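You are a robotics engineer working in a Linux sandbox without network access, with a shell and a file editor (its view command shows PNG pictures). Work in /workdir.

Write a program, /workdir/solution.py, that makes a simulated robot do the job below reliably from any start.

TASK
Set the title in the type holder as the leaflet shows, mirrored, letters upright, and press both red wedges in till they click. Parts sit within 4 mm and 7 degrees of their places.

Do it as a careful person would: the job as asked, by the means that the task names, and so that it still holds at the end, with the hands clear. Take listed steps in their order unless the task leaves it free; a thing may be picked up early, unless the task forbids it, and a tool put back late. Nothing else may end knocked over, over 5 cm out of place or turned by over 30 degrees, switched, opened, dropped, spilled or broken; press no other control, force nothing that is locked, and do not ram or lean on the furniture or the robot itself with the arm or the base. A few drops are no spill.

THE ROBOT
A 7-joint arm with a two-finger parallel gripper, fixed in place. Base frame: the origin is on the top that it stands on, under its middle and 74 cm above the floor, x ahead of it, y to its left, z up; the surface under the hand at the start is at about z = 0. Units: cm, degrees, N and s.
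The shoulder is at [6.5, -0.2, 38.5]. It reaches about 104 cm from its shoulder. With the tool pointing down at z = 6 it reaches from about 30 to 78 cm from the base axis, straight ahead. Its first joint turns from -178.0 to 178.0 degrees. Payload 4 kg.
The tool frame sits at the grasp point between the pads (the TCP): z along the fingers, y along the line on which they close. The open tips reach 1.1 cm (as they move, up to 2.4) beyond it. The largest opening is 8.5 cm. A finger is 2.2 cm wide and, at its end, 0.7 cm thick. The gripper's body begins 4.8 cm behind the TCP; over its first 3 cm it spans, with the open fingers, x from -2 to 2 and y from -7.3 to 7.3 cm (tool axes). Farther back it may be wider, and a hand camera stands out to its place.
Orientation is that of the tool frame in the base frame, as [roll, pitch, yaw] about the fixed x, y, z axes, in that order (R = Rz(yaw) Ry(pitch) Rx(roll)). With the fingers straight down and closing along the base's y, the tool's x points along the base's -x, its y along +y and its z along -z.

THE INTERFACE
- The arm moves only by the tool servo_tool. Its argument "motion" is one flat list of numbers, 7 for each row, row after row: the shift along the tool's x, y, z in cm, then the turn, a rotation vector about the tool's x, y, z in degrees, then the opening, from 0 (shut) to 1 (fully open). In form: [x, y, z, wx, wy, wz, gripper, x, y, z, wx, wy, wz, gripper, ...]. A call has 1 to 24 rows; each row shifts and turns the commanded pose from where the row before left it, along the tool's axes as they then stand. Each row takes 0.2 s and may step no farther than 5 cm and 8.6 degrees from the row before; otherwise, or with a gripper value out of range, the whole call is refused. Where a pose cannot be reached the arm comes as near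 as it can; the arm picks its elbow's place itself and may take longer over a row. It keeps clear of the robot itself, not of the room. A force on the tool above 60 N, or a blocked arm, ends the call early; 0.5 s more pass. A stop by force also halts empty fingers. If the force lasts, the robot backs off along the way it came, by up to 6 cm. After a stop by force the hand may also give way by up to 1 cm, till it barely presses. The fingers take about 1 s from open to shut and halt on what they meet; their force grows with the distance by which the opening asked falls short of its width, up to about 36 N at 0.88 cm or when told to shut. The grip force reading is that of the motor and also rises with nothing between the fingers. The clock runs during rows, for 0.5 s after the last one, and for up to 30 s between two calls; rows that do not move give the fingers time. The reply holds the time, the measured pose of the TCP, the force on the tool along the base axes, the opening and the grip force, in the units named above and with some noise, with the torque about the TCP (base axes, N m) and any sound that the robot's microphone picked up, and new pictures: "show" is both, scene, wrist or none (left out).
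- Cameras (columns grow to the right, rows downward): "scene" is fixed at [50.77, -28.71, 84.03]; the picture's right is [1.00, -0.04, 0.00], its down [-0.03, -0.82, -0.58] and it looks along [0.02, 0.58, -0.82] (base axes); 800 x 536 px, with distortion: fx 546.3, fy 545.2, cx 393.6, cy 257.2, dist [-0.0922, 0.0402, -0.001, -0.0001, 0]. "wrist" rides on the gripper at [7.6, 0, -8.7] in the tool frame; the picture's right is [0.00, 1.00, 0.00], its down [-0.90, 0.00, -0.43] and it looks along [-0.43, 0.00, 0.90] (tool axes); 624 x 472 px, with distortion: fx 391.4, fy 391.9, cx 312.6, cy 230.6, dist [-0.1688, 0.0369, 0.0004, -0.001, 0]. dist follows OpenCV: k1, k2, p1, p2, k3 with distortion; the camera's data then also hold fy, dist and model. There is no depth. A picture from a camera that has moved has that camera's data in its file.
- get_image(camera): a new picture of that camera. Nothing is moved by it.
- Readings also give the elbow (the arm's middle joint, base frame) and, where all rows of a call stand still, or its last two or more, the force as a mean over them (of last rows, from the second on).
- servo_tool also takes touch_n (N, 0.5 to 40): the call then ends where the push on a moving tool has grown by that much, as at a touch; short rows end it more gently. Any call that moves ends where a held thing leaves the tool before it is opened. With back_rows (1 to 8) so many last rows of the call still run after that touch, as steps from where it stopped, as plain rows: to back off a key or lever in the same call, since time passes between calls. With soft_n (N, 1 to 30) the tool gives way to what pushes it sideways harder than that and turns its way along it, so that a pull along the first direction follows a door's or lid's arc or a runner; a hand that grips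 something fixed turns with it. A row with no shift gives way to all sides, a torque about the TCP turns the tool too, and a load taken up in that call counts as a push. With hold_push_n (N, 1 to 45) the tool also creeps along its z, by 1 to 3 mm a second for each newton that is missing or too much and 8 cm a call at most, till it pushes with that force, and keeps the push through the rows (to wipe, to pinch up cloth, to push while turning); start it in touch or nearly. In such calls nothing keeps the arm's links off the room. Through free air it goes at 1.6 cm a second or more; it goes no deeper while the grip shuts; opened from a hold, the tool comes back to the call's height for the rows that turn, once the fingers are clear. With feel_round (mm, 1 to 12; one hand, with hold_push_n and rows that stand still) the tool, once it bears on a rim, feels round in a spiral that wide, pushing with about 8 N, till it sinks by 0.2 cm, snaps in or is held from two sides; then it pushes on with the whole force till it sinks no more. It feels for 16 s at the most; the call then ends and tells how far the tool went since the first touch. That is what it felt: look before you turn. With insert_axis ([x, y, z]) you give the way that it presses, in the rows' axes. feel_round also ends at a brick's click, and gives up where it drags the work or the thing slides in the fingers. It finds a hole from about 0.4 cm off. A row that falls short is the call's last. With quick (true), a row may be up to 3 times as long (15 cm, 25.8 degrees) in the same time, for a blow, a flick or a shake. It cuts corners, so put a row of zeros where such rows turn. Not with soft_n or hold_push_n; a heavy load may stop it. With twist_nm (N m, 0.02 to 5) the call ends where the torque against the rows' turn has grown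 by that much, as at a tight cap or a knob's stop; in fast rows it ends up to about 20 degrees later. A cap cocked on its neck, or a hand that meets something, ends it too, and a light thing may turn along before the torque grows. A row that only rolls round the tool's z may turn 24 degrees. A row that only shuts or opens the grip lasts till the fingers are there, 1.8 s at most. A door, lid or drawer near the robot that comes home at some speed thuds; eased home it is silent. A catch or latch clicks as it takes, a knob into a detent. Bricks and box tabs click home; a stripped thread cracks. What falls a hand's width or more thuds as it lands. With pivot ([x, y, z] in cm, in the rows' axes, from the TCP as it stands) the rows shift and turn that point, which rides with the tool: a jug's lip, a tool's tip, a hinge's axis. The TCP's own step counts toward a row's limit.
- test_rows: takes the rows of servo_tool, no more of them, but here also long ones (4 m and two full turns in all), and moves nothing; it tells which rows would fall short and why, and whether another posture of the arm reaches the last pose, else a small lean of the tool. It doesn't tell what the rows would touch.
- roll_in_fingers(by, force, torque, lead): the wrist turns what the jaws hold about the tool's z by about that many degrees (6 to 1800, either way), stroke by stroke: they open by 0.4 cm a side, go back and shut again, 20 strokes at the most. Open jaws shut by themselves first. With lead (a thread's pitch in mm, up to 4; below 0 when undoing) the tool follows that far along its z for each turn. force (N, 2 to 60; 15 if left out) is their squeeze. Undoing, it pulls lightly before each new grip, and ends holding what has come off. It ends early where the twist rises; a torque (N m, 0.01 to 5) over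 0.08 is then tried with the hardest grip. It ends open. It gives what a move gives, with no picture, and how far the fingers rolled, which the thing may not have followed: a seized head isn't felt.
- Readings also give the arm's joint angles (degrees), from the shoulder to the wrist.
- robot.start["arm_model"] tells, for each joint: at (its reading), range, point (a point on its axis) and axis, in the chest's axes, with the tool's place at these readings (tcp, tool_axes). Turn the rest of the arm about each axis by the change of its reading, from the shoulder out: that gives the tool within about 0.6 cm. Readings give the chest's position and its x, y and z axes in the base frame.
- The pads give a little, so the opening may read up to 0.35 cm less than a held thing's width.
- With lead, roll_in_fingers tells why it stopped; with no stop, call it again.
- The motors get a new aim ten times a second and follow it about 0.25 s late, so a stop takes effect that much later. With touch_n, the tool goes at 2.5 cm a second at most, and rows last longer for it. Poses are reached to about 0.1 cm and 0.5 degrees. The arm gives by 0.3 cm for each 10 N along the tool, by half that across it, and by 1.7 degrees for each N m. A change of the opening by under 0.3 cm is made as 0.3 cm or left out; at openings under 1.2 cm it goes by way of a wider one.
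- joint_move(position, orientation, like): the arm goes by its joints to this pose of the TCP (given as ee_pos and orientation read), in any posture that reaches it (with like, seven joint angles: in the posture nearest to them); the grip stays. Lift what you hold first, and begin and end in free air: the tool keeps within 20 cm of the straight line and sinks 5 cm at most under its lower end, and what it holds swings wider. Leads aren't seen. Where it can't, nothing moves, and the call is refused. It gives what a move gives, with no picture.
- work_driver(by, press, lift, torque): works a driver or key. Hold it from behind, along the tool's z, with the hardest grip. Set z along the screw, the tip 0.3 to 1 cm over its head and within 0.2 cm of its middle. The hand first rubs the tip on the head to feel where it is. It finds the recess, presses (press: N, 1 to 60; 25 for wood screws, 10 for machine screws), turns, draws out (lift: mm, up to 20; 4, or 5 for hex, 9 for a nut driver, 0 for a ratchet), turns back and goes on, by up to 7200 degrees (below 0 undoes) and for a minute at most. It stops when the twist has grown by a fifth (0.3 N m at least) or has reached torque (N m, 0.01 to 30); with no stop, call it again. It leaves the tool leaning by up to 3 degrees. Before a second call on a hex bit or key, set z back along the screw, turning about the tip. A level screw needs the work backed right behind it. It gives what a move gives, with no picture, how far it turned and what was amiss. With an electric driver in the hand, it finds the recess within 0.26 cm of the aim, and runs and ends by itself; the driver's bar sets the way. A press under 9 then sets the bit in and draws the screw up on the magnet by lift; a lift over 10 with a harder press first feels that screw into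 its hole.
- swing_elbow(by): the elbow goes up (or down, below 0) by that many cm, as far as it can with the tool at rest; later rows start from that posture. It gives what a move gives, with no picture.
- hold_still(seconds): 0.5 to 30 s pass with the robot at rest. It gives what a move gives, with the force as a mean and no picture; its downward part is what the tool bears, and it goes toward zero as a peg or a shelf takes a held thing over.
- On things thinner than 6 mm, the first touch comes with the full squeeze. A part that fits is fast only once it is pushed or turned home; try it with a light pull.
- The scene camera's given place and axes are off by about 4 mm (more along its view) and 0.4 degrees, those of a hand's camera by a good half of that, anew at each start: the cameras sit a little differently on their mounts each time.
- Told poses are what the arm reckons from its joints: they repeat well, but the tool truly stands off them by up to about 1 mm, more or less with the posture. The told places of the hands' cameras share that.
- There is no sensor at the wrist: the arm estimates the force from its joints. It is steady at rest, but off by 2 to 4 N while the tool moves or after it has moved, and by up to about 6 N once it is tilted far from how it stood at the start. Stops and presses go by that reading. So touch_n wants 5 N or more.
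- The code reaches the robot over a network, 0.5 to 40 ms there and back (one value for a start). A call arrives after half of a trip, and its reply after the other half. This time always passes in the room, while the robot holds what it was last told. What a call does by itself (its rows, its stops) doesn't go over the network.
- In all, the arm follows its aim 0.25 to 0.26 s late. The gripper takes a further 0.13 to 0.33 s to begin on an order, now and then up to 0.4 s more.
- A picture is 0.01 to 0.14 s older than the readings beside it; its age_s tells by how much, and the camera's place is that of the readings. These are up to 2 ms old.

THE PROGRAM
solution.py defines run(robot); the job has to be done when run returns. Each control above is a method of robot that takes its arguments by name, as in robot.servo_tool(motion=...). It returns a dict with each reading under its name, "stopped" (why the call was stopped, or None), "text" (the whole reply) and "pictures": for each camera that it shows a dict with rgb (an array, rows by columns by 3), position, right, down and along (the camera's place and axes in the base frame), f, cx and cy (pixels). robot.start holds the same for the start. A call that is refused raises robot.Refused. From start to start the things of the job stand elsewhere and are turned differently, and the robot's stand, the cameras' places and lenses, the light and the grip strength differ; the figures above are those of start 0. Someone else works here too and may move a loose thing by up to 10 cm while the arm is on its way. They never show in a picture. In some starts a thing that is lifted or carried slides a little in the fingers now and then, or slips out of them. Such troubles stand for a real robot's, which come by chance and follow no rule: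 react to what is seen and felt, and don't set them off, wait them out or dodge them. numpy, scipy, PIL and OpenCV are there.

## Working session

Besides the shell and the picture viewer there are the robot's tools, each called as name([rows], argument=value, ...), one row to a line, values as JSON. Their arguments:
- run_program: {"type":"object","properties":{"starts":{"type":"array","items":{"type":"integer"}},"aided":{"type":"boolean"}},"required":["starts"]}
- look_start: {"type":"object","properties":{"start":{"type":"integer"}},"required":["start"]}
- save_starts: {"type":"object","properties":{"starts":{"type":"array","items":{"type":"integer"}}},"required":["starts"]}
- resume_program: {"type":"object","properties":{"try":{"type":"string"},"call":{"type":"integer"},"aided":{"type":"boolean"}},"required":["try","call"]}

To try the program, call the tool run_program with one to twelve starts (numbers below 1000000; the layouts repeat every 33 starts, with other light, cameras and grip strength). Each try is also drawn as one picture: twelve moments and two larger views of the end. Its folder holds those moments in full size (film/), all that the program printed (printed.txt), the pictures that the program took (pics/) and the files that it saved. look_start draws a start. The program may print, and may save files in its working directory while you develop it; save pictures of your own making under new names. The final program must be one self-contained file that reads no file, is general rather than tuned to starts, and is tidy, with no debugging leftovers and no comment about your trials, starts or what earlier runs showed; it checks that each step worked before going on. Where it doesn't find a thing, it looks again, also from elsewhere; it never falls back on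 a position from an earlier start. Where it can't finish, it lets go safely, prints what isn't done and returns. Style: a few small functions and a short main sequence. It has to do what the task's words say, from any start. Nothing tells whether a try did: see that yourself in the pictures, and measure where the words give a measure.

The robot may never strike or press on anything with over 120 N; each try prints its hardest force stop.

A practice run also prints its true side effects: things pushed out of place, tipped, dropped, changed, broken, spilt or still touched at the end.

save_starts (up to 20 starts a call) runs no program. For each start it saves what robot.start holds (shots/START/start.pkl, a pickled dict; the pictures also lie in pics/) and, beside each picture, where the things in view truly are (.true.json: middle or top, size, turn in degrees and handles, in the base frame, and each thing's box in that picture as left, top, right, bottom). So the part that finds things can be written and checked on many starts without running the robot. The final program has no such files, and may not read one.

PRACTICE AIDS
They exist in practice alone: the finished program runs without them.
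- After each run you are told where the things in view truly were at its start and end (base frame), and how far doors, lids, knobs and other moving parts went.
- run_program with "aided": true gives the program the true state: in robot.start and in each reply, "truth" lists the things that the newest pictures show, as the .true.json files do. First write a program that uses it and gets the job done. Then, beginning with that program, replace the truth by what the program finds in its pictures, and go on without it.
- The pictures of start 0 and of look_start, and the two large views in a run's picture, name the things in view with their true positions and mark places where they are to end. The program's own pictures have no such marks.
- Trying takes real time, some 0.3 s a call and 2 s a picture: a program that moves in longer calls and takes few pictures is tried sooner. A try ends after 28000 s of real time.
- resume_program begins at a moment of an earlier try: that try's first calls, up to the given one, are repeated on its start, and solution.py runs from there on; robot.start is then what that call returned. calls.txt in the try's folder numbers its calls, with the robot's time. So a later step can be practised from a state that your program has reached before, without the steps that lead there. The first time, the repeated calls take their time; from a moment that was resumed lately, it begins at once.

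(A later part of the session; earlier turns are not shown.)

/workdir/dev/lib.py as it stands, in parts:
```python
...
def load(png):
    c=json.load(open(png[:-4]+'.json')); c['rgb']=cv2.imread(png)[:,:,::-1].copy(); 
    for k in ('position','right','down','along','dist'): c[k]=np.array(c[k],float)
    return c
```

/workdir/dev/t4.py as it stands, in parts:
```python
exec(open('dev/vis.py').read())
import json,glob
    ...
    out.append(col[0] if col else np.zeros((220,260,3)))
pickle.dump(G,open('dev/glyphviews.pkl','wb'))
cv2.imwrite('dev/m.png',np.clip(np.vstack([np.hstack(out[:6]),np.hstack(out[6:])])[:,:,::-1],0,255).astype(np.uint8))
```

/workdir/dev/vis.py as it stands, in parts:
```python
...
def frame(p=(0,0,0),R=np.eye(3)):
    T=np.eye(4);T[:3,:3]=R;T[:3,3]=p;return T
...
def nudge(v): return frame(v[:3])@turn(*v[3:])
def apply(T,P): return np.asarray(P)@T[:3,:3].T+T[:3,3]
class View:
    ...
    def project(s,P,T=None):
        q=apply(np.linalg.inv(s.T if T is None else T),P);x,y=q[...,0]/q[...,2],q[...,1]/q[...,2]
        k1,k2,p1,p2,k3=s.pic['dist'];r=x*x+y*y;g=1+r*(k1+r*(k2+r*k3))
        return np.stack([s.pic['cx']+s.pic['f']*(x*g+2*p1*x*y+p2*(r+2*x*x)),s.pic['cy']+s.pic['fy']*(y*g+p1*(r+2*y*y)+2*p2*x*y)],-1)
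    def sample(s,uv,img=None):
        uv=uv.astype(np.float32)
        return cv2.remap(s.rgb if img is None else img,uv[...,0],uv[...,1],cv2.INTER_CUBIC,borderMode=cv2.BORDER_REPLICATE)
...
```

View /workdir/dev/m.png

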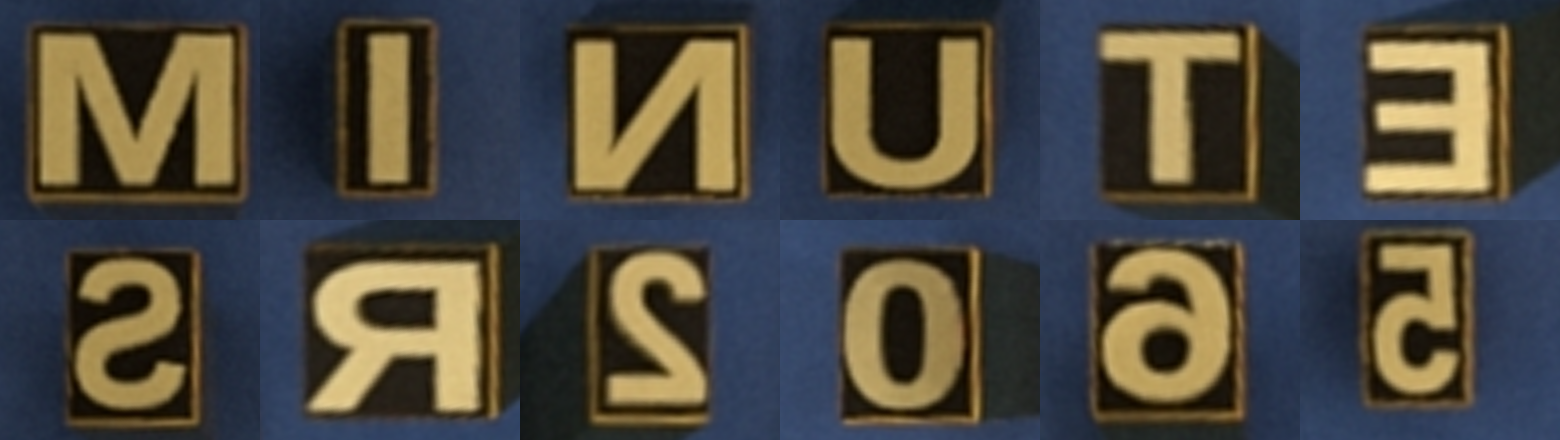

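View /workdir/dev/m2.png

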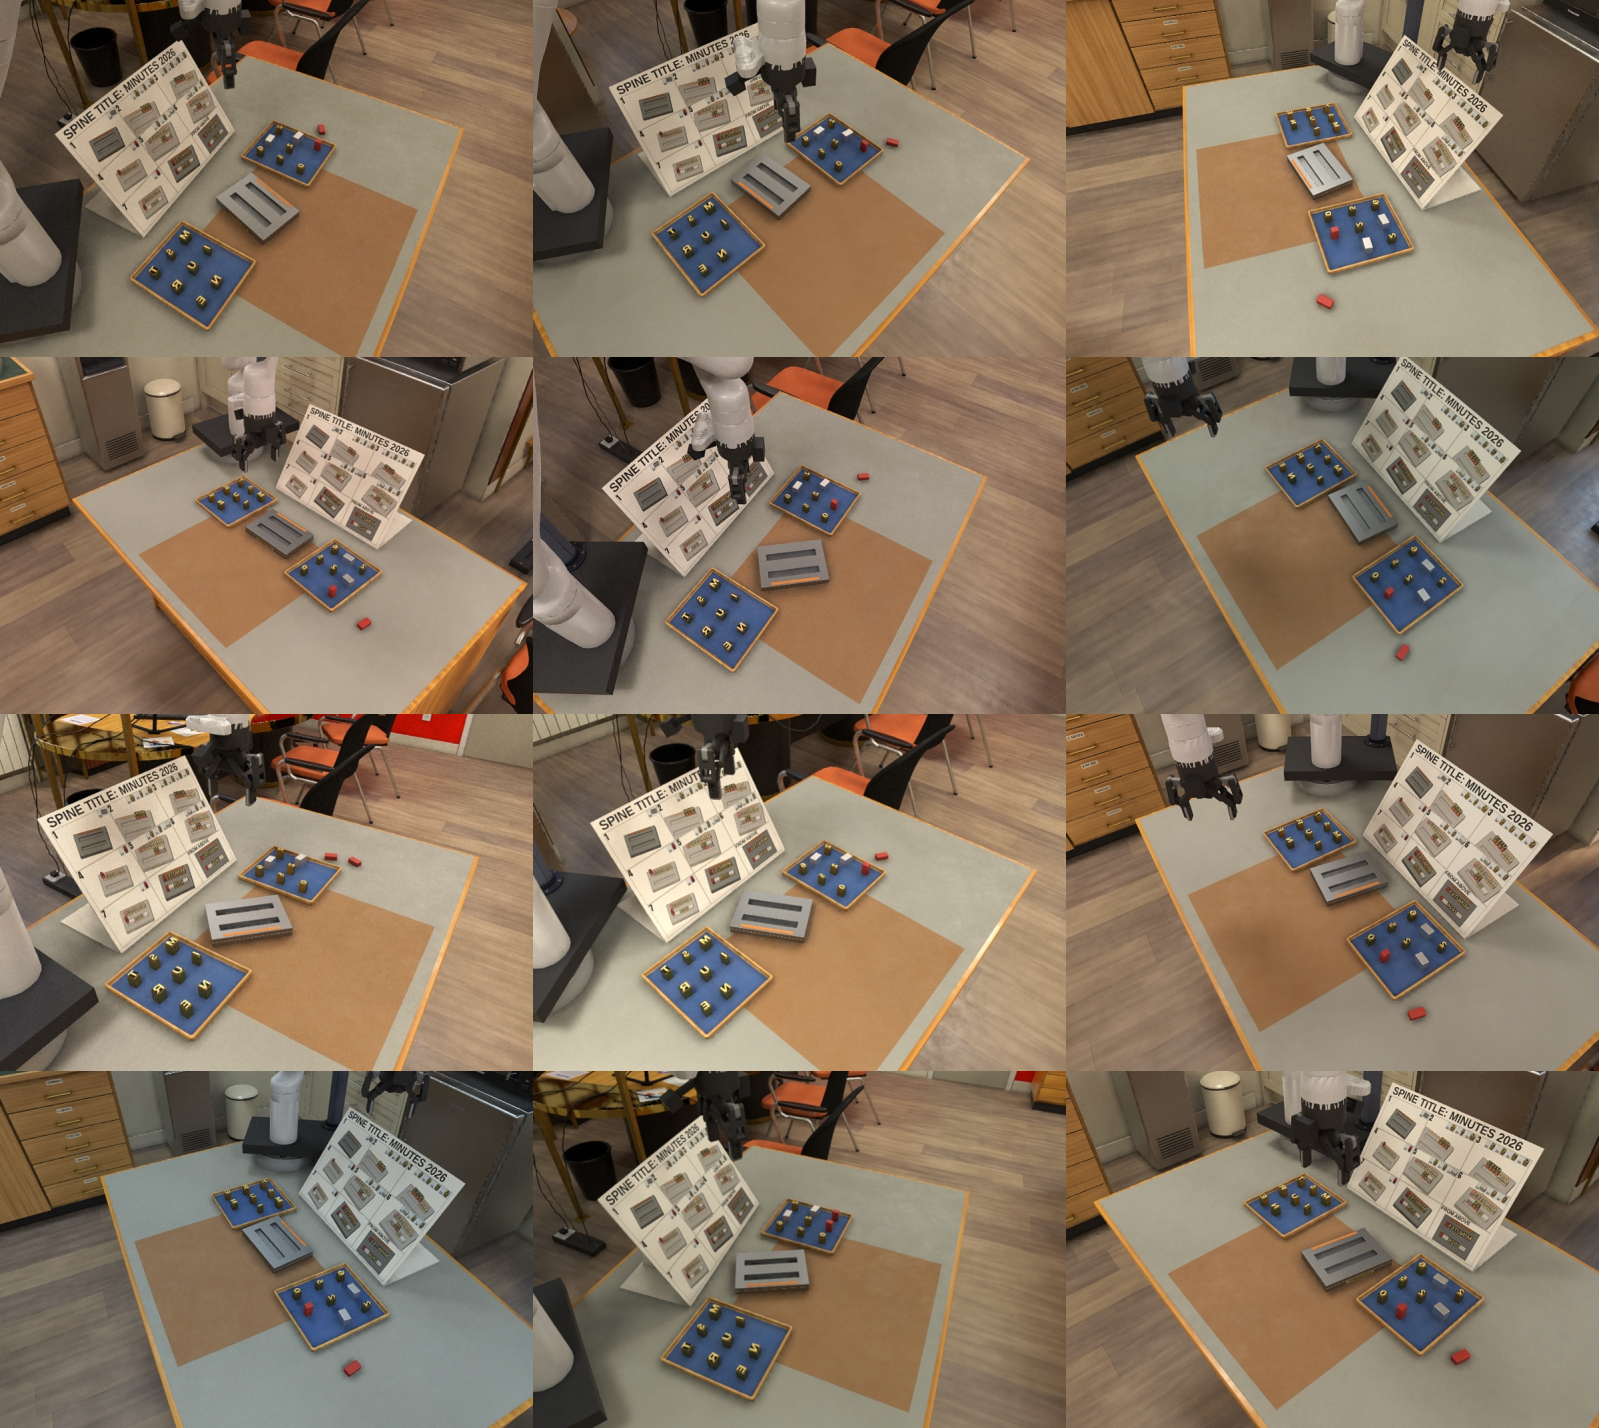

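```bash
cd /workdir && ls runs/005_start0/pics | head -60 | tr '\n' ' '; python - <<'E'
import cv2,numpy as np,pickle
ims=[cv2.imread(f'/workdir/runs/005_start0/pics/{k:03d}_wrist.png') for k in (8,10,12,14,16,18)]
cv2.imwrite('/workdir/dev/m2.png',np.vstack([np.hstack(ims[i:i+3]) for i in range(0,6,3)]))
def ld(r,n): return pickle.load(open(f'/workdir/runs/{r}/{n}.pkl','rb'))['pictures']['wrist']['rgb'][:,:,::-1]
ims=[ld('007_start0','pre0'),ld('007_start0','shut0'),ld('008_start0','hov3'),ld('008_start0','hov7'),ld('006_start0','w0'),ld('006_start0','l0')]
cv2.imwrite('/workdir/dev/m.png',np.vstack([np.hstack(ims[i:i+3]) for i in range(0,6,3)]))
E
```

```text
000_scene.json 000_scene.png 000_wrist.json 000_wrist.png 007_wrist.json 007_wrist.png 008_wrist.json 008_wrist.png 010_wrist.json 010_wrist.png 011_wrist.json 011_wrist.png 012_wrist.json 012_wrist.png 013_wrist.json 013_wrist.png 015_wrist.json 015_wrist.png 016_wrist.json 016_wrist.png 017_wrist.json 017_wrist.png 018_wrist.json 018_wrist.png 021_wrist.json 021_wrist.png 022_wrist.json 022_wrist.png 024_wrist.json 024_wrist.png 025_wrist.json 025_wrist.png 026_wrist.json 026_wrist.png 028_wrist.json 028_wrist.png 029_wrist.json 029_wrist.png 031_wrist.json 031_wrist.png [ WARN:0@0.032] global loadsave.cpp:275 findDecoder imread_('/workdir/runs/005_start0/pics/014_wrist.png'): can't open/read file: check file path/integrity
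Traceback (most recent call last):
  File "<stdin>", line 3, in <module>
ValueError: all the input arrays must have same number of dimensions, but the array at index 0 has 1 dimension(s) and the array at index 1 has 3 dimension(s)
```

View /workdir/dev/m2.png

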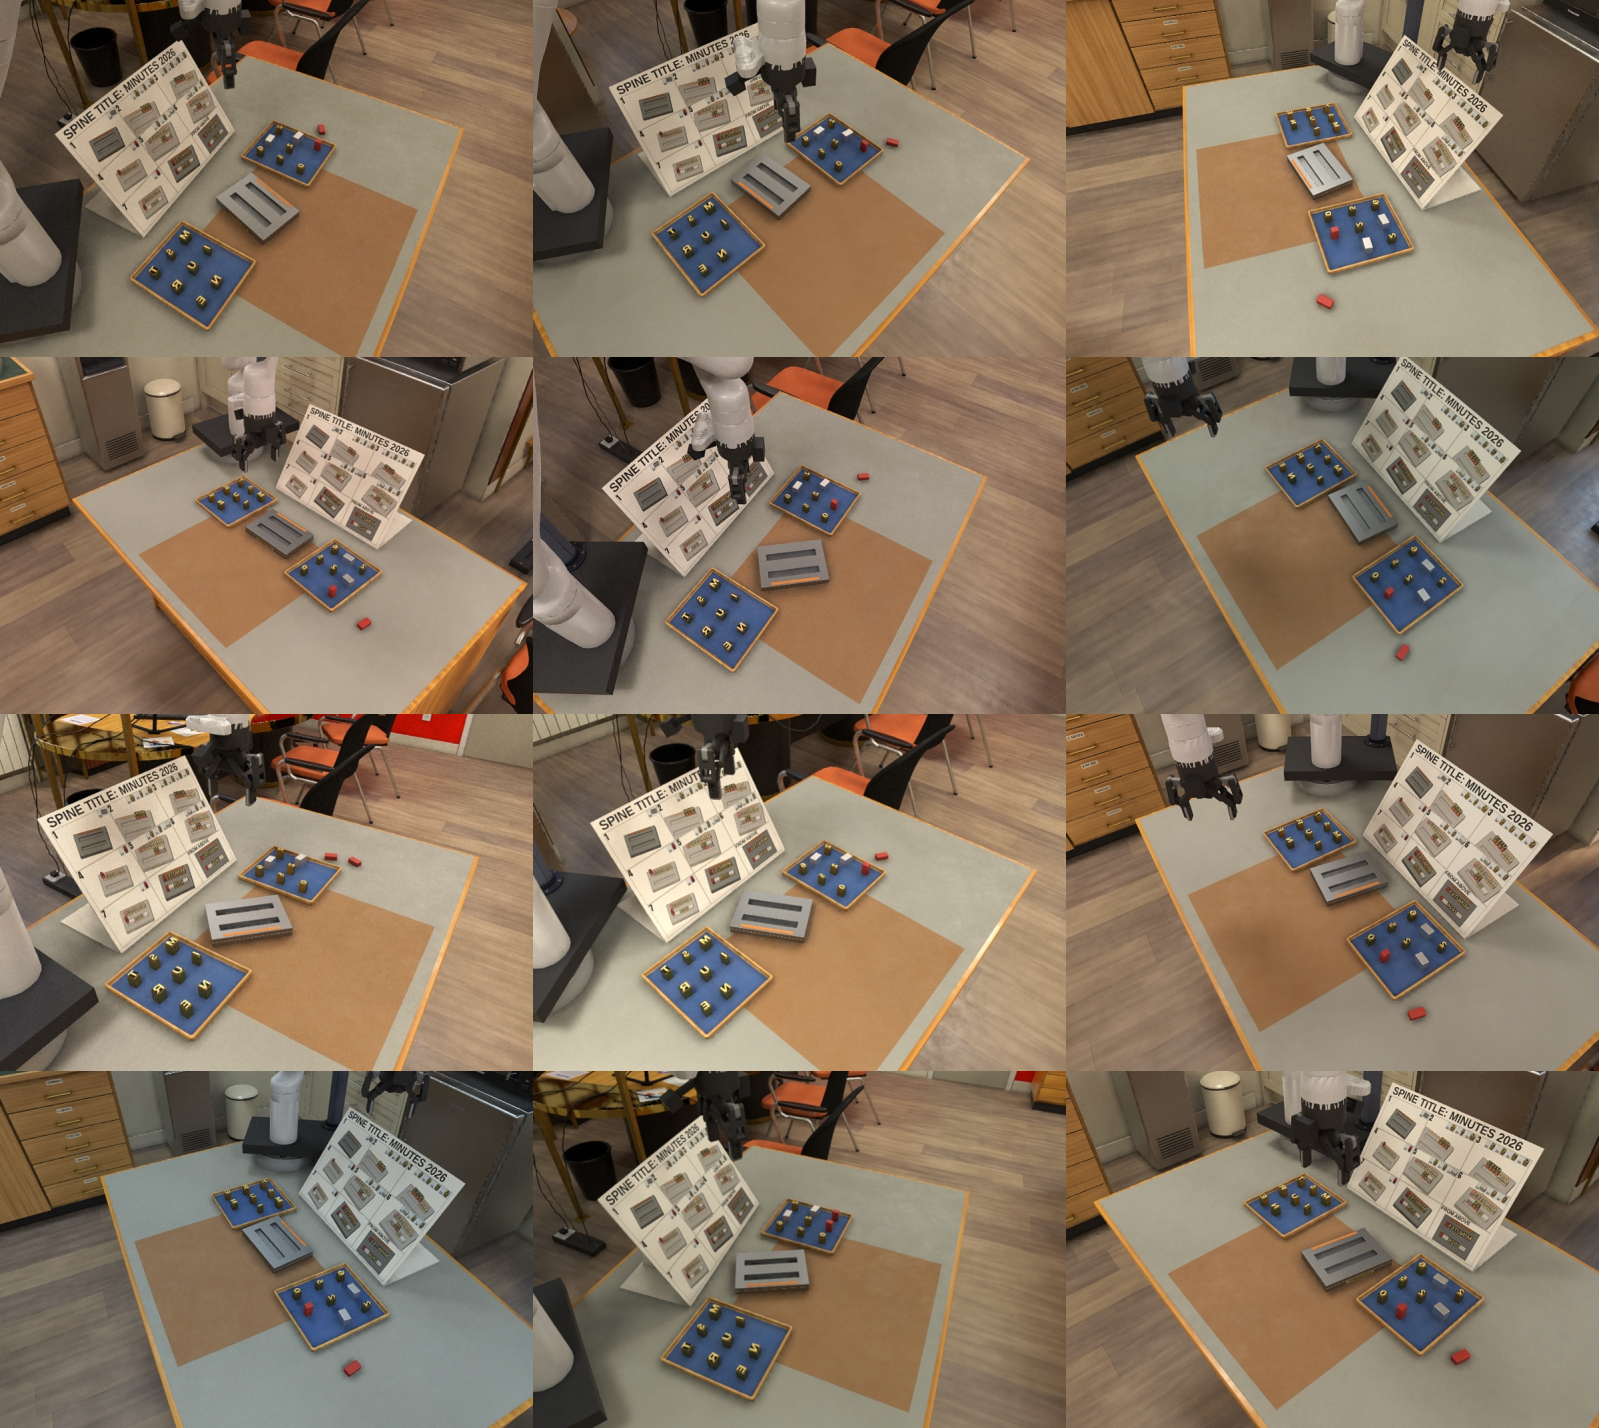

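View /workdir/dev/m.png

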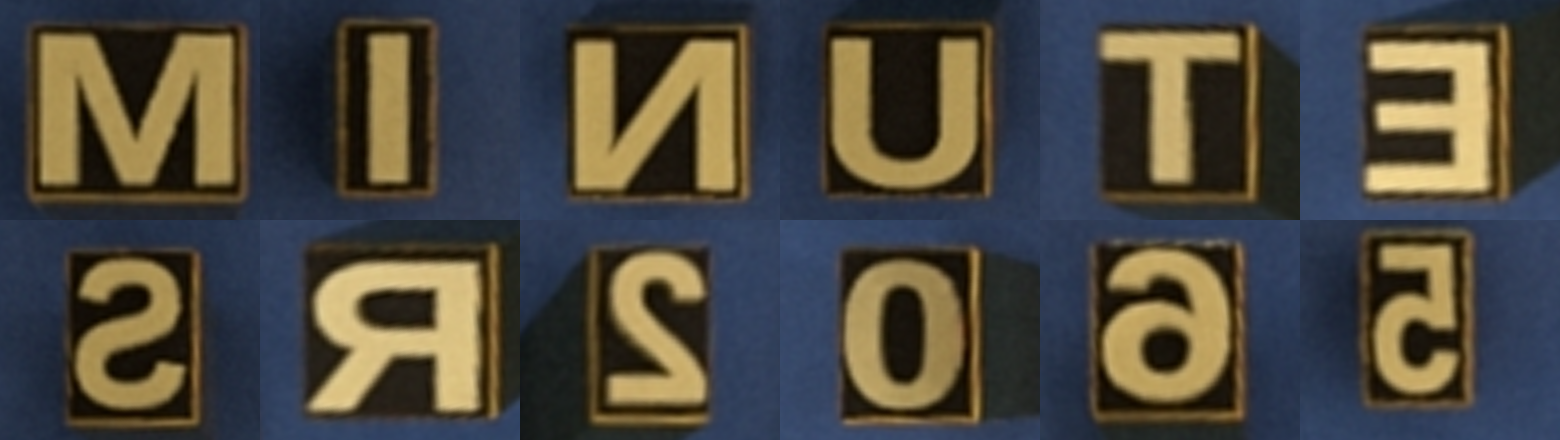

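```bash
cd /workdir && python - <<'E'
import cv2,numpy as np,pickle
ims=[cv2.imread(f'/workdir/runs/005_start0/pics/{k:03d}_wrist.png') for k in (10,12,15,16,17,18)]
cv2.imwrite('/workdir/dev/m2.png',np.vstack([np.hstack(ims[i:i+3]) for i in range(0,6,3)]))
def ld(r,n): return pickle.load(open(f'/workdir/runs/{r}/{n}.pkl','rb'))['pictures']['wrist']['rgb'][:,:,::-1]
ims=[ld('007_start0','pre0'),ld('007_start0','shut0'),ld('008_start0','hov3'),ld('008_start0','hov7'),ld('006_start0','w0'),ld('006_start0','l0')]
cv2.imwrite('/workdir/dev/m.png',np.vstack([np.hstack(ims[i:i+3]) for i in range(0,6,3)]))
print('ok')
E
```

```text
ok
```

View /workdir/dev/m2.png

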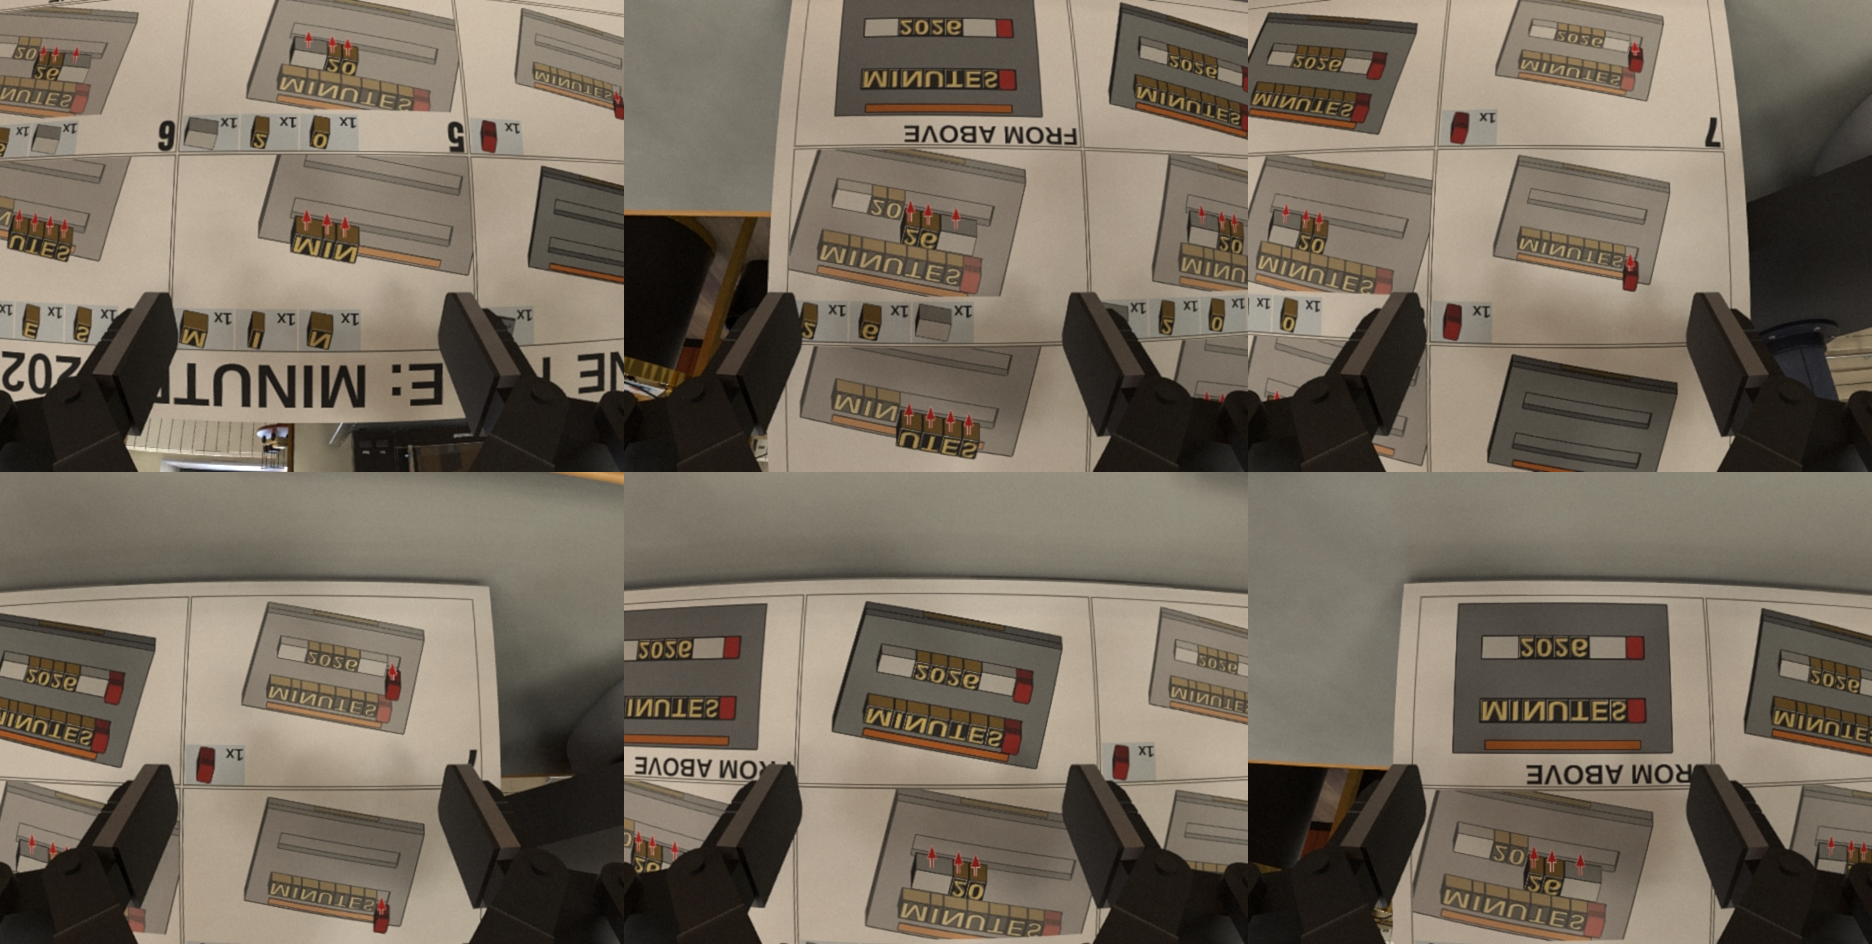

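View /workdir/dev/m.png

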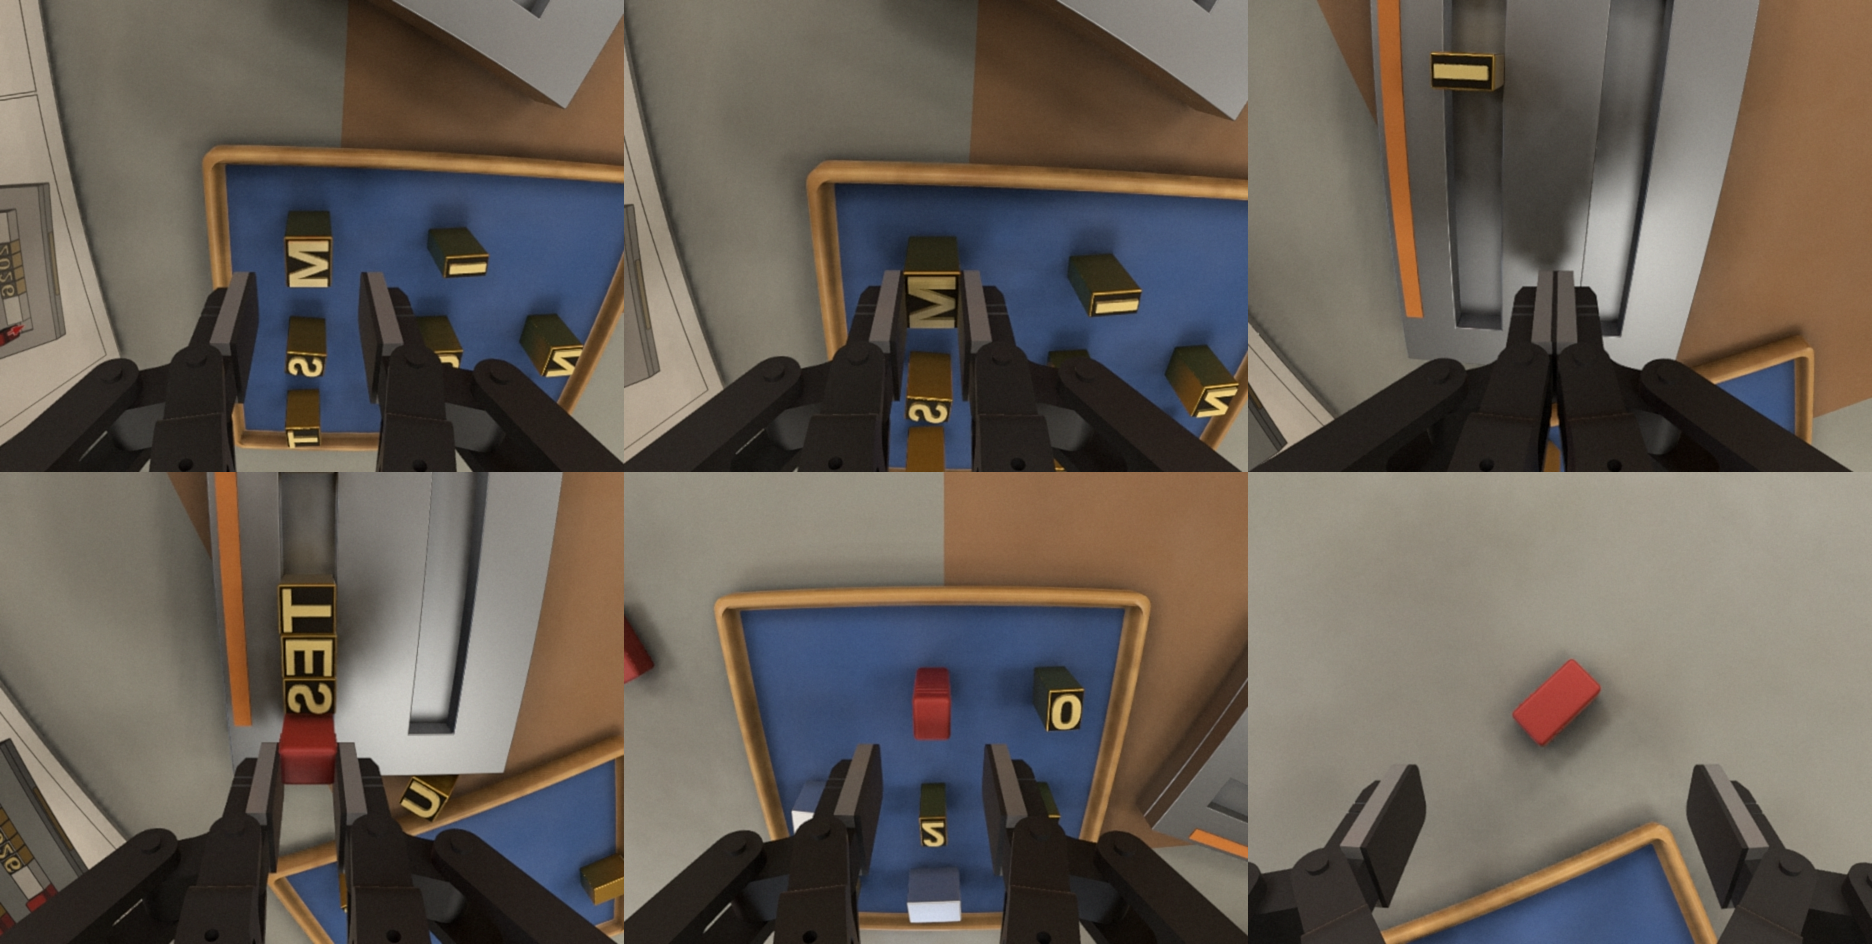

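```bash
cd /workdir && python - <<'E'
import pickle,numpy as np
np.set_printoptions(suppress=True,linewidth=200,precision=1)
for k in range(0,36,1):
    s=pickle.load(open(f'shots/{k}/start.pkl','rb'))
    if k==0: print(s.keys(), s['pictures']['wrist'].keys()); print(s['arm_model'])
    print(k,np.array(s['ee_pos']),np.array(s['orientation']).round(),np.array(s['joint angles']).round(),s['chest position'], np.round(s['pictures']['wrist']['dist'][:2],2), round(s['pictures']['wrist']['f']))
E
find / \( -iname "*.ttf" -o -iname "*.otf" \) 2>/dev/null | head
```

```text
dict_keys(['stopped', 'text', 'clock', 'ee_pos', 'orientation', 'wrist_force', 'wrist_torque', 'grip_width', 'grip_force', 'joint angles', 'elbow', 'chest position', 'chest axes', 'pictures', 'arm_model']) dict_keys(['position', 'right', 'down', 'along', 'f', 'cx', 'cy', 'fy', 'dist', 'model', 'age_s', 'rgb'])
{'at': [68.33, 29.04, 11.0, 79.68, -5.6, 71.83, 123.05], 'range': [[-175.0, 175.0], [-126.0, 126.0], [-175.0, 175.0], [2.0, 145.0], [-175.0, 175.0], [-117.0, 117.0], [-175.0, 175.0]], 'point': [[6.0, 0.0, -12.83], [6.5, -0.2, 0.0], [10.86, 9.06, 18.4], [14.09, 18.88, 36.73], [24.35, 35.8, 30.17], [29.82, 44.25, 26.86], [29.81, 44.25, 10.12]], 'axis': [[0.0, 0.0, 1.0], [-0.9293, 0.3692, 0.0], [-0.1792, -0.4511, -0.8743], [-0.8507, 0.5174, -0.0926], [-0.5183, -0.7963, 0.312], [-0.8381, 0.5455, 0.0002], [0.0002, 0.0001, 1.0]], 'slides': [False, False, False, False, False, False, False], 'tcp': [29.8, 44.25, -4.09], 'tool_axes': [[-1.0, 0.0003, 0.0002], [0.0003, 1.0, -0.0001], [-0.0002, -0.0001, -1.0]]}
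0 [29.8 44.3 34.4] [-180.    0.  180.] [ 68.  29.  11.  80.  -6.  72. 123.] [0.0, 0.0, 38.46] [-0.2  0. ] 391
1 [48.6 24.4 31.8] [180.   0. 180.] [ 12.  32. -29.  84.  16.  68. 137.] [-0.01, 0.02, 38.47] [-0.2  0. ] 391
2 [53.9 -7.2 29.8] [ 180.    0. -180.] [  23.   36.   53.   90.  -30.   70. -145.] [0.01, 0.01, 38.48] [-0.2  0. ] 391
3 [20.3 46.1 29.3] [180.   0. 180.] [ 69.  30.  -6.  89.   3.  62. 105.] [-0.0, 0.0, 38.49] [-0.2  0. ] 391
4 [ 50.8 -23.   29.5] [180.   0. 180.] [  -9.   33.   29.   85.  -17.   66. -138.] [-0.01, 0.01, 38.47] [-0.2  0. ] 391
5 [37.5 27.8 24.5] [180.   0. 180.] [ 34.  26. -10. 105.   6.  48. 133.] [0.01, -0.02, 38.47] [-0.2  0. ] 391
6 [ 52.3 -28.1  29.1] [-180.    0. -180.] [ -16.   38.   28.   77.  -18.   69. -135.] [-0.01, -0.03, 38.47] [-0.2  0. ] 391
7 [53.5 -9.3 26.3] [ 180.    0. -180.] [  16.   37.   45.   92.  -28.   63. -144.] [-0.0, -0.01, 38.46] [-0.2  0. ] 391
8 [37.4 25.4 34.5] [-180.    0.  180.] [ 25.  18. -18.  98.   6.  65. 135.] [0.01, -0.01, 38.48] [-0.2  0. ] 391
9 [ 49.4 -24.6  24.8] [-180.   -0.  180.] [ -17.   35.   20.   90.  -14.   57. -139.] [-0.01, 0.02, 38.48] [-0.2  0. ] 391
10 [31.9 27.2 33.1] [-180.    0.  180.] [ 43.  14.  -4. 105.   1.  61. 133.] [0.01, -0.02, 38.5] [-0.2  0. ] 391
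11 [47.8  8.8 35.4] [-180.    0. -180.] [-28.  32. -62.  92.  29.  74. 141.] [-0.01, 0.01, 38.48] [-0.2  0. ] 391
12 [39.2 39.6 26.3] [180.   0. 180.] [ 46.  36.  -8.  84.   5.  60. 126.] [-0.0, -0.01, 38.48] [-0.2  0. ] 391
13 [48.5 -5.7 32.8] [-180.   -0. -180.] [  28.   26.   53.   97.  -22.   68. -150.] [-0.01, 0.01, 38.47] [-0.2  0. ] 391
14 [ 43.6 -18.3  26.4] [-180.    0.  180.] [  -4.   26.   31.  105.  -16.   53. -138.] [-0.01, -0.0, 38.48] [-0.2  0. ] 391
15 [51.6 -6.1 34.4] [ 180.    0. -180.] [  26.   30.   52.   89.  -24.   73. -150.] [-0.0, -0.0, 38.47] [-0.2  0. ] 391
16 [ 55.3 -16.3  28. ] [180.   0. 180.] [   6.   39.   42.   83.  -27.   68. -140.] [-0.02, -0.01, 38.48] [-0.2  0. ] 391
17 [38.6 29.2 26.3] [-180.    0.  180.] [ 35.  27. -10. 100.   6.  53. 133.] [-0.01, -0.01, 38.48] [-0.2  0. ] 391
18 [ 9.6 47.4 24.8] [-180.    0.  180.] [80. 32. -9. 94.  6. 54. 89.] [0.02, -0.01, 38.48] [-0.2  0. ] 391
19 [45.5 26.5 27.4] [-180.    0. -180.] [ 21.  32. -20.  92.  12.  59. 136.] [-0.02, -0.01, 38.48] [-0.2  0. ] 391
20 [ 47.3 -26.8  35.4] [ 180.    0. -180.] [ -18.   28.   24.   81.  -12.   73. -137.] [-0.0, 0.02, 38.48] [-0.2  0. ] 391
21 [45.7 29.4 29.9] [ 180.    0. -180.] [ 27.  32. -16.  86.   9.  64. 136.] [-0.01, 0.0, 38.48] [-0.2  0. ] 391
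22 [ 50.3 -20.6  35.5] [180.   0. 180.] [  -4.   29.   34.   82.  -16.   74. -141.] [0.0, -0.0, 38.49] [-0.2  0. ] 391
23 [21.  40.9 32.2] [ 180.    0. -180.] [ 65.  22.  -7.  95.   3.  63. 108.] [0.0, -0.0, 38.49] [-0.2  0. ] 391
24 [28.7 46.2 28.5] [ 180.    0. -180.] [ 59.  34.  -8.  83.   5.  64. 112.] [-0.01, -0.02, 38.48] [-0.2  0. ] 391
25 [53.8  2.4 28.5] [180.   0. 180.] [-32.  45. -63.  89.  41.  72. 142.] [0.02, -0.0, 38.47] [-0.2  0. ] 391
26 [45.1 18.6 33.7] [180.   0. 180.] [ -3.  26. -41.  93.  18.  68. 138.] [-0.01, -0.02, 38.48] [-0.2  0. ] 391
27 [-6.1 43.8 28.2] [180.   0. 180.] [ 96.  28. -14.  95.   8.  58.  68.] [-0.0, -0.01, 38.48] [-0.2  0. ] 391
28 [38.4 17.1 35.2] [-180.    0.  180.] [ -9.  17. -46. 103.  13.  66. 138.] [0.01, -0.0, 38.49] [-0.2  0. ] 391
29 [52.7 -5.  28.1] [-180.    0. -180.] [  27.   36.   53.   94.  -31.   66. -146.] [-0.01, 0.01, 38.49] [-0.2  0. ] 391
30 [ 52.7 -13.4  29.1] [-180.    0. -180.] [  12.   35.   45.   90.  -26.   66. -141.] [0.01, -0.0, 38.49] [-0.2  0. ] 391
31 [31.2 28.3 25.2] [180.   0. 180.] [ 40.  22. -10. 112.   5.  47. 127.] [0.0, -0.01, 38.48] [-0.2  0. ] 391
32 [18.7 47.3 31.3] [180.  -0. 180.] [ 71.  29.  -6.  85.   3.  66. 102.] [0.0, -0.0, 38.47] [-0.2  0. ] 391
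33 [ 49.2 -15.9  35.4] [ 180.    0. -180.] [   9.   27.   45.   88.  -19.   73. -141.] [-0.01, -0.02, 38.47] [-0.2  0. ] 391
34 [53.2 -1.8 35. ] [180.   0. 180.] [-40.  43. -71.  84.  40.  82. 148.] [0.01, 0.01, 38.5] [-0.2  0. ] 391
35 [ 45.8 -25.9  25.6] [-180.    0.  180.] [ -20.   32.   20.   94.  -12.   56. -136.] [-0.01, 0.01, 38.44] [-0.2  0. ] 391
```

```bash
cd /workdir && cat > dev/t5.py <<'E'
exec(open('dev/vis.py').read())
fix=nudge(np.array([0.335,-0.002,-0.263,0.143,-0.467,0.096]))
G=pickle.load(open('dev/glyphviews.pkl','rb'))
out=[];polys={}
S=200
for k,(P,pics,w) in G.items():
    v=View(pics[0],fix)
    def patch(P):
        x,y=np.meshgrid((np.arange(-1.4*S,1.4*S)+.5)/S,-(np.arange(-1.2*S,1.2*S)+.5)/S)
        return v.sample(v.project(apply(P,np.stack([x,y,0*x],-1))))
    for it in range(3):
        im=patch(P);g=im[...,:2].mean(2)
        c=g[int(.5*S):int(1.9*S),int((1.4-w/2+.15)*S):int((1.4+w/2-.15)*S)]
        lo,hi=np.percentile(c,8),np.percentile(c,92)
        m=((g>(lo+hi)/2+3)&(im[...,0]>im[...,2])).astype(np.uint8)
        core=cv2.morphologyEx(m,cv2.MORPH_OPEN,np.ones((25,25),np.uint8))
        n,lab,st,cen=cv2.connectedComponentsWithStats(core)
        core=(lab==1+st[1:,4].argmax()).astype(np.uint8)
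        core=cv2.morphologyEx(m,cv2.MORPH_OPEN,cv2.getStructuringElement(cv2.MORPH_ELLIPSE,(17,17)))&cv2.dilate(core,np.ones((41,41),np.uint8))
        n,lab,st,cen=cv2.connectedComponentsWithStats(core)
        i=1+st[1:,4].argmax();m=(lab==i).astype(np.uint8)
        ys,xs=np.nonzero(m);x0,x1,y0,y1=xs.min(),xs.max()+1,ys.min(),ys.max()+1
        P=P@frame([(x0+x1)/2/S-1.4,1.2-(y0+y1)/2/S,0])
    cs,h=cv2.findContours(m,cv2.RETR_CCOMP,cv2.CHAIN_APPROX_NONE)
    pl=[cv2.approxPolyDP(c,.022*S,True)[:,0] for c in cs if cv2.contourArea(c)>500]
    print(k,w,'bbox',(x1-x0)/S,(y1-y0)/S,[len(p) for p in pl], 'dist',np.linalg.norm(P[:3,3]-v.T[:3,3]).round(1),P[:2,3])
    for p in pl: print('   ',' '.join(f'{round((a+.5)/S*100-140)},{round(120-(b+.5)/S*100)}' for a,b in p))
    im=np.clip(im,0,255).astype(np.uint8).copy();cv2.polylines(im,pl,True,(0,255,0),2)
    out.append(cv2.resize(im,None,fx=.55,fy=.55,interpolation=cv2.INTER_AREA))
cv2.imwrite('dev/m.png',np.vstack([np.hstack(out[:6]),np.hstack(out[6:])])[:,:,::-1])
E
python dev/t5.py
```

```text
m 2.2 bbox 1.94 1.51 [25] dist 16.0 [35.633 12.956]
    -96,72 -96,-69 -93,-74 -66,-75 -59,-70 -58,26 -52,19 -16,-70 -10,-74 9,-75 19,-68 53,21 58,27 60,-71 64,-75 95,-72 97,68 93,74 46,75 41,71 0,-28 -4,-23 -41,69 -48,74 -91,75
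i 1.0 bbox 0.4 1.49 [8] dist 15.9 [40.581  9.197]
    14,74 -12,74 -20,68 -19,-69 -12,-74 12,-74 19,-70 20,67
n 1.8 bbox 1.6 1.505 [15] dist 15.9 [42.477  1.31 ]
    78,72 73,75 33,72 -41,-30 -42,69 -48,74 -77,73 -80,67 -78,-72 -32,-72 42,28 42,-69 49,-74 76,-74 80,-68
u 1.7 bbox 1.455 1.495 [22] dist 14.9 [37.498  5.038]
    -70,74 -73,70 -72,-26 -66,-44 -56,-57 -30,-71 -2,-74 26,-72 53,-60 66,-45 71,-27 71,71 67,74 37,71 35,-24 31,-35 22,-44 -4,-48 -25,-41 -36,-22 -36,72 -47,75
t 1.6 bbox 1.39 1.5 [16] dist 16.5 [29.379  4.613]
    -66,73 -69,69 -69,54 -64,49 -24,48 -19,43 -16,-72 -10,-75 17,-74 20,-67 17,45 23,49 66,48 69,54 68,70 51,74
e 1.5 bbox 1.25 1.5 [24] dist 17.2 [39.34  -2.865]
    -55,73 -58,69 -57,52 -53,48 18,48 26,45 27,28 23,13 -45,14 -50,11 -50,-9 -44,-13 24,-14 27,-41 24,-47 -57,-49 -61,-53 -61,-71 -53,-75 58,-72 62,-67 62,-3 59,71 53,74
s 1.4 bbox 1.09 1.495 [35] dist 15.1 [32.528  8.775]
    -20,73 -33,69 -43,60 -49,39 -27,33 -7,50 9,50 20,44 21,29 10,20 -25,11 -39,4 -52,-15 -52,-44 -46,-57 -29,-69 -8,-74 23,-72 37,-66 48,-55 54,-38 52,-32 30,-29 18,-45 -7,-49 -23,-42 -26,-29 -18,-18 18,-8 41,4 50,24 48,45 43,57 23,72 2,75
r 1.6 bbox 1.705 1.49 [22, 9] dist 16.3 [34.383  0.894]
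    -72,54 -80,37 -77,13 -64,-3 -47,-11 -44,-16 -84,-66 -82,-73 -42,-72 -5,-23 5,-19 37,-19 41,-21 42,-70 45,-73 76,-74 83,-70 82,22 85,48 81,73 -32,73 -59,64
    -38,34 -32,41 -20,46 38,48 42,44 41,11 32,7 -24,9 -35,17
two 1.2 bbox 0.98 1.51 [25] dist 18.3 [61.423 47.374]
    -25,71 -43,52 -44,18 -36,1 11,-45 8,-48 -46,-49 -48,-71 -41,-75 43,-74 49,-63 45,-44 26,-19 -11,17 -16,36 -10,46 3,49 14,41 20,30 39,29 46,34 43,51 32,65 17,73 -7,75
zero 1.4 bbox 1.19 1.48 [16, 12] dist 15.8 [65.105 31.518]
    -8,74 -32,67 -48,53 -57,29 -59,-17 -50,-46 -36,-64 -18,-72 13,-73 36,-64 48,-49 57,-26 58,10 54,33 42,58 22,70
    -5,50 14,45 20,33 23,18 20,-35 13,-45 4,-50 -8,-48 -16,-41 -23,-14 -22,31 -17,43
six 1.5 bbox 1.27 1.525 [26, 9] dist 17.3 [55.136 39.008]
    -18,76 -45,65 -56,48 -56,40 -25,36 -11,48 6,47 21,36 26,16 22,13 -6,23 -38,18 -51,9 -61,-6 -62,-36 -53,-56 -30,-70 -4,-76 23,-73 42,-62 59,-37 63,-22 60,29 51,49 34,66 10,75
    -6,-2 15,-5 24,-17 20,-38 6,-48 -14,-46 -24,-33 -25,-20 -22,-12
five 1.4 bbox 0.83 1.48 [33] dist 16.2 [60.125 35.263]
    -31,73 -35,67 -34,56 -31,51 9,51 13,47 14,23 11,21 -2,25 -15,24 -32,12 -41,-12 -38,-48 -29,-62 -17,-70 -6,-74 20,-71 36,-58 41,-37 36,-33 21,-33 10,-47 -1,-49 -12,-41 -16,-20 -13,-9 -4,0 8,-2 19,-9 34,-9 39,-6 36,70 30,74
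```

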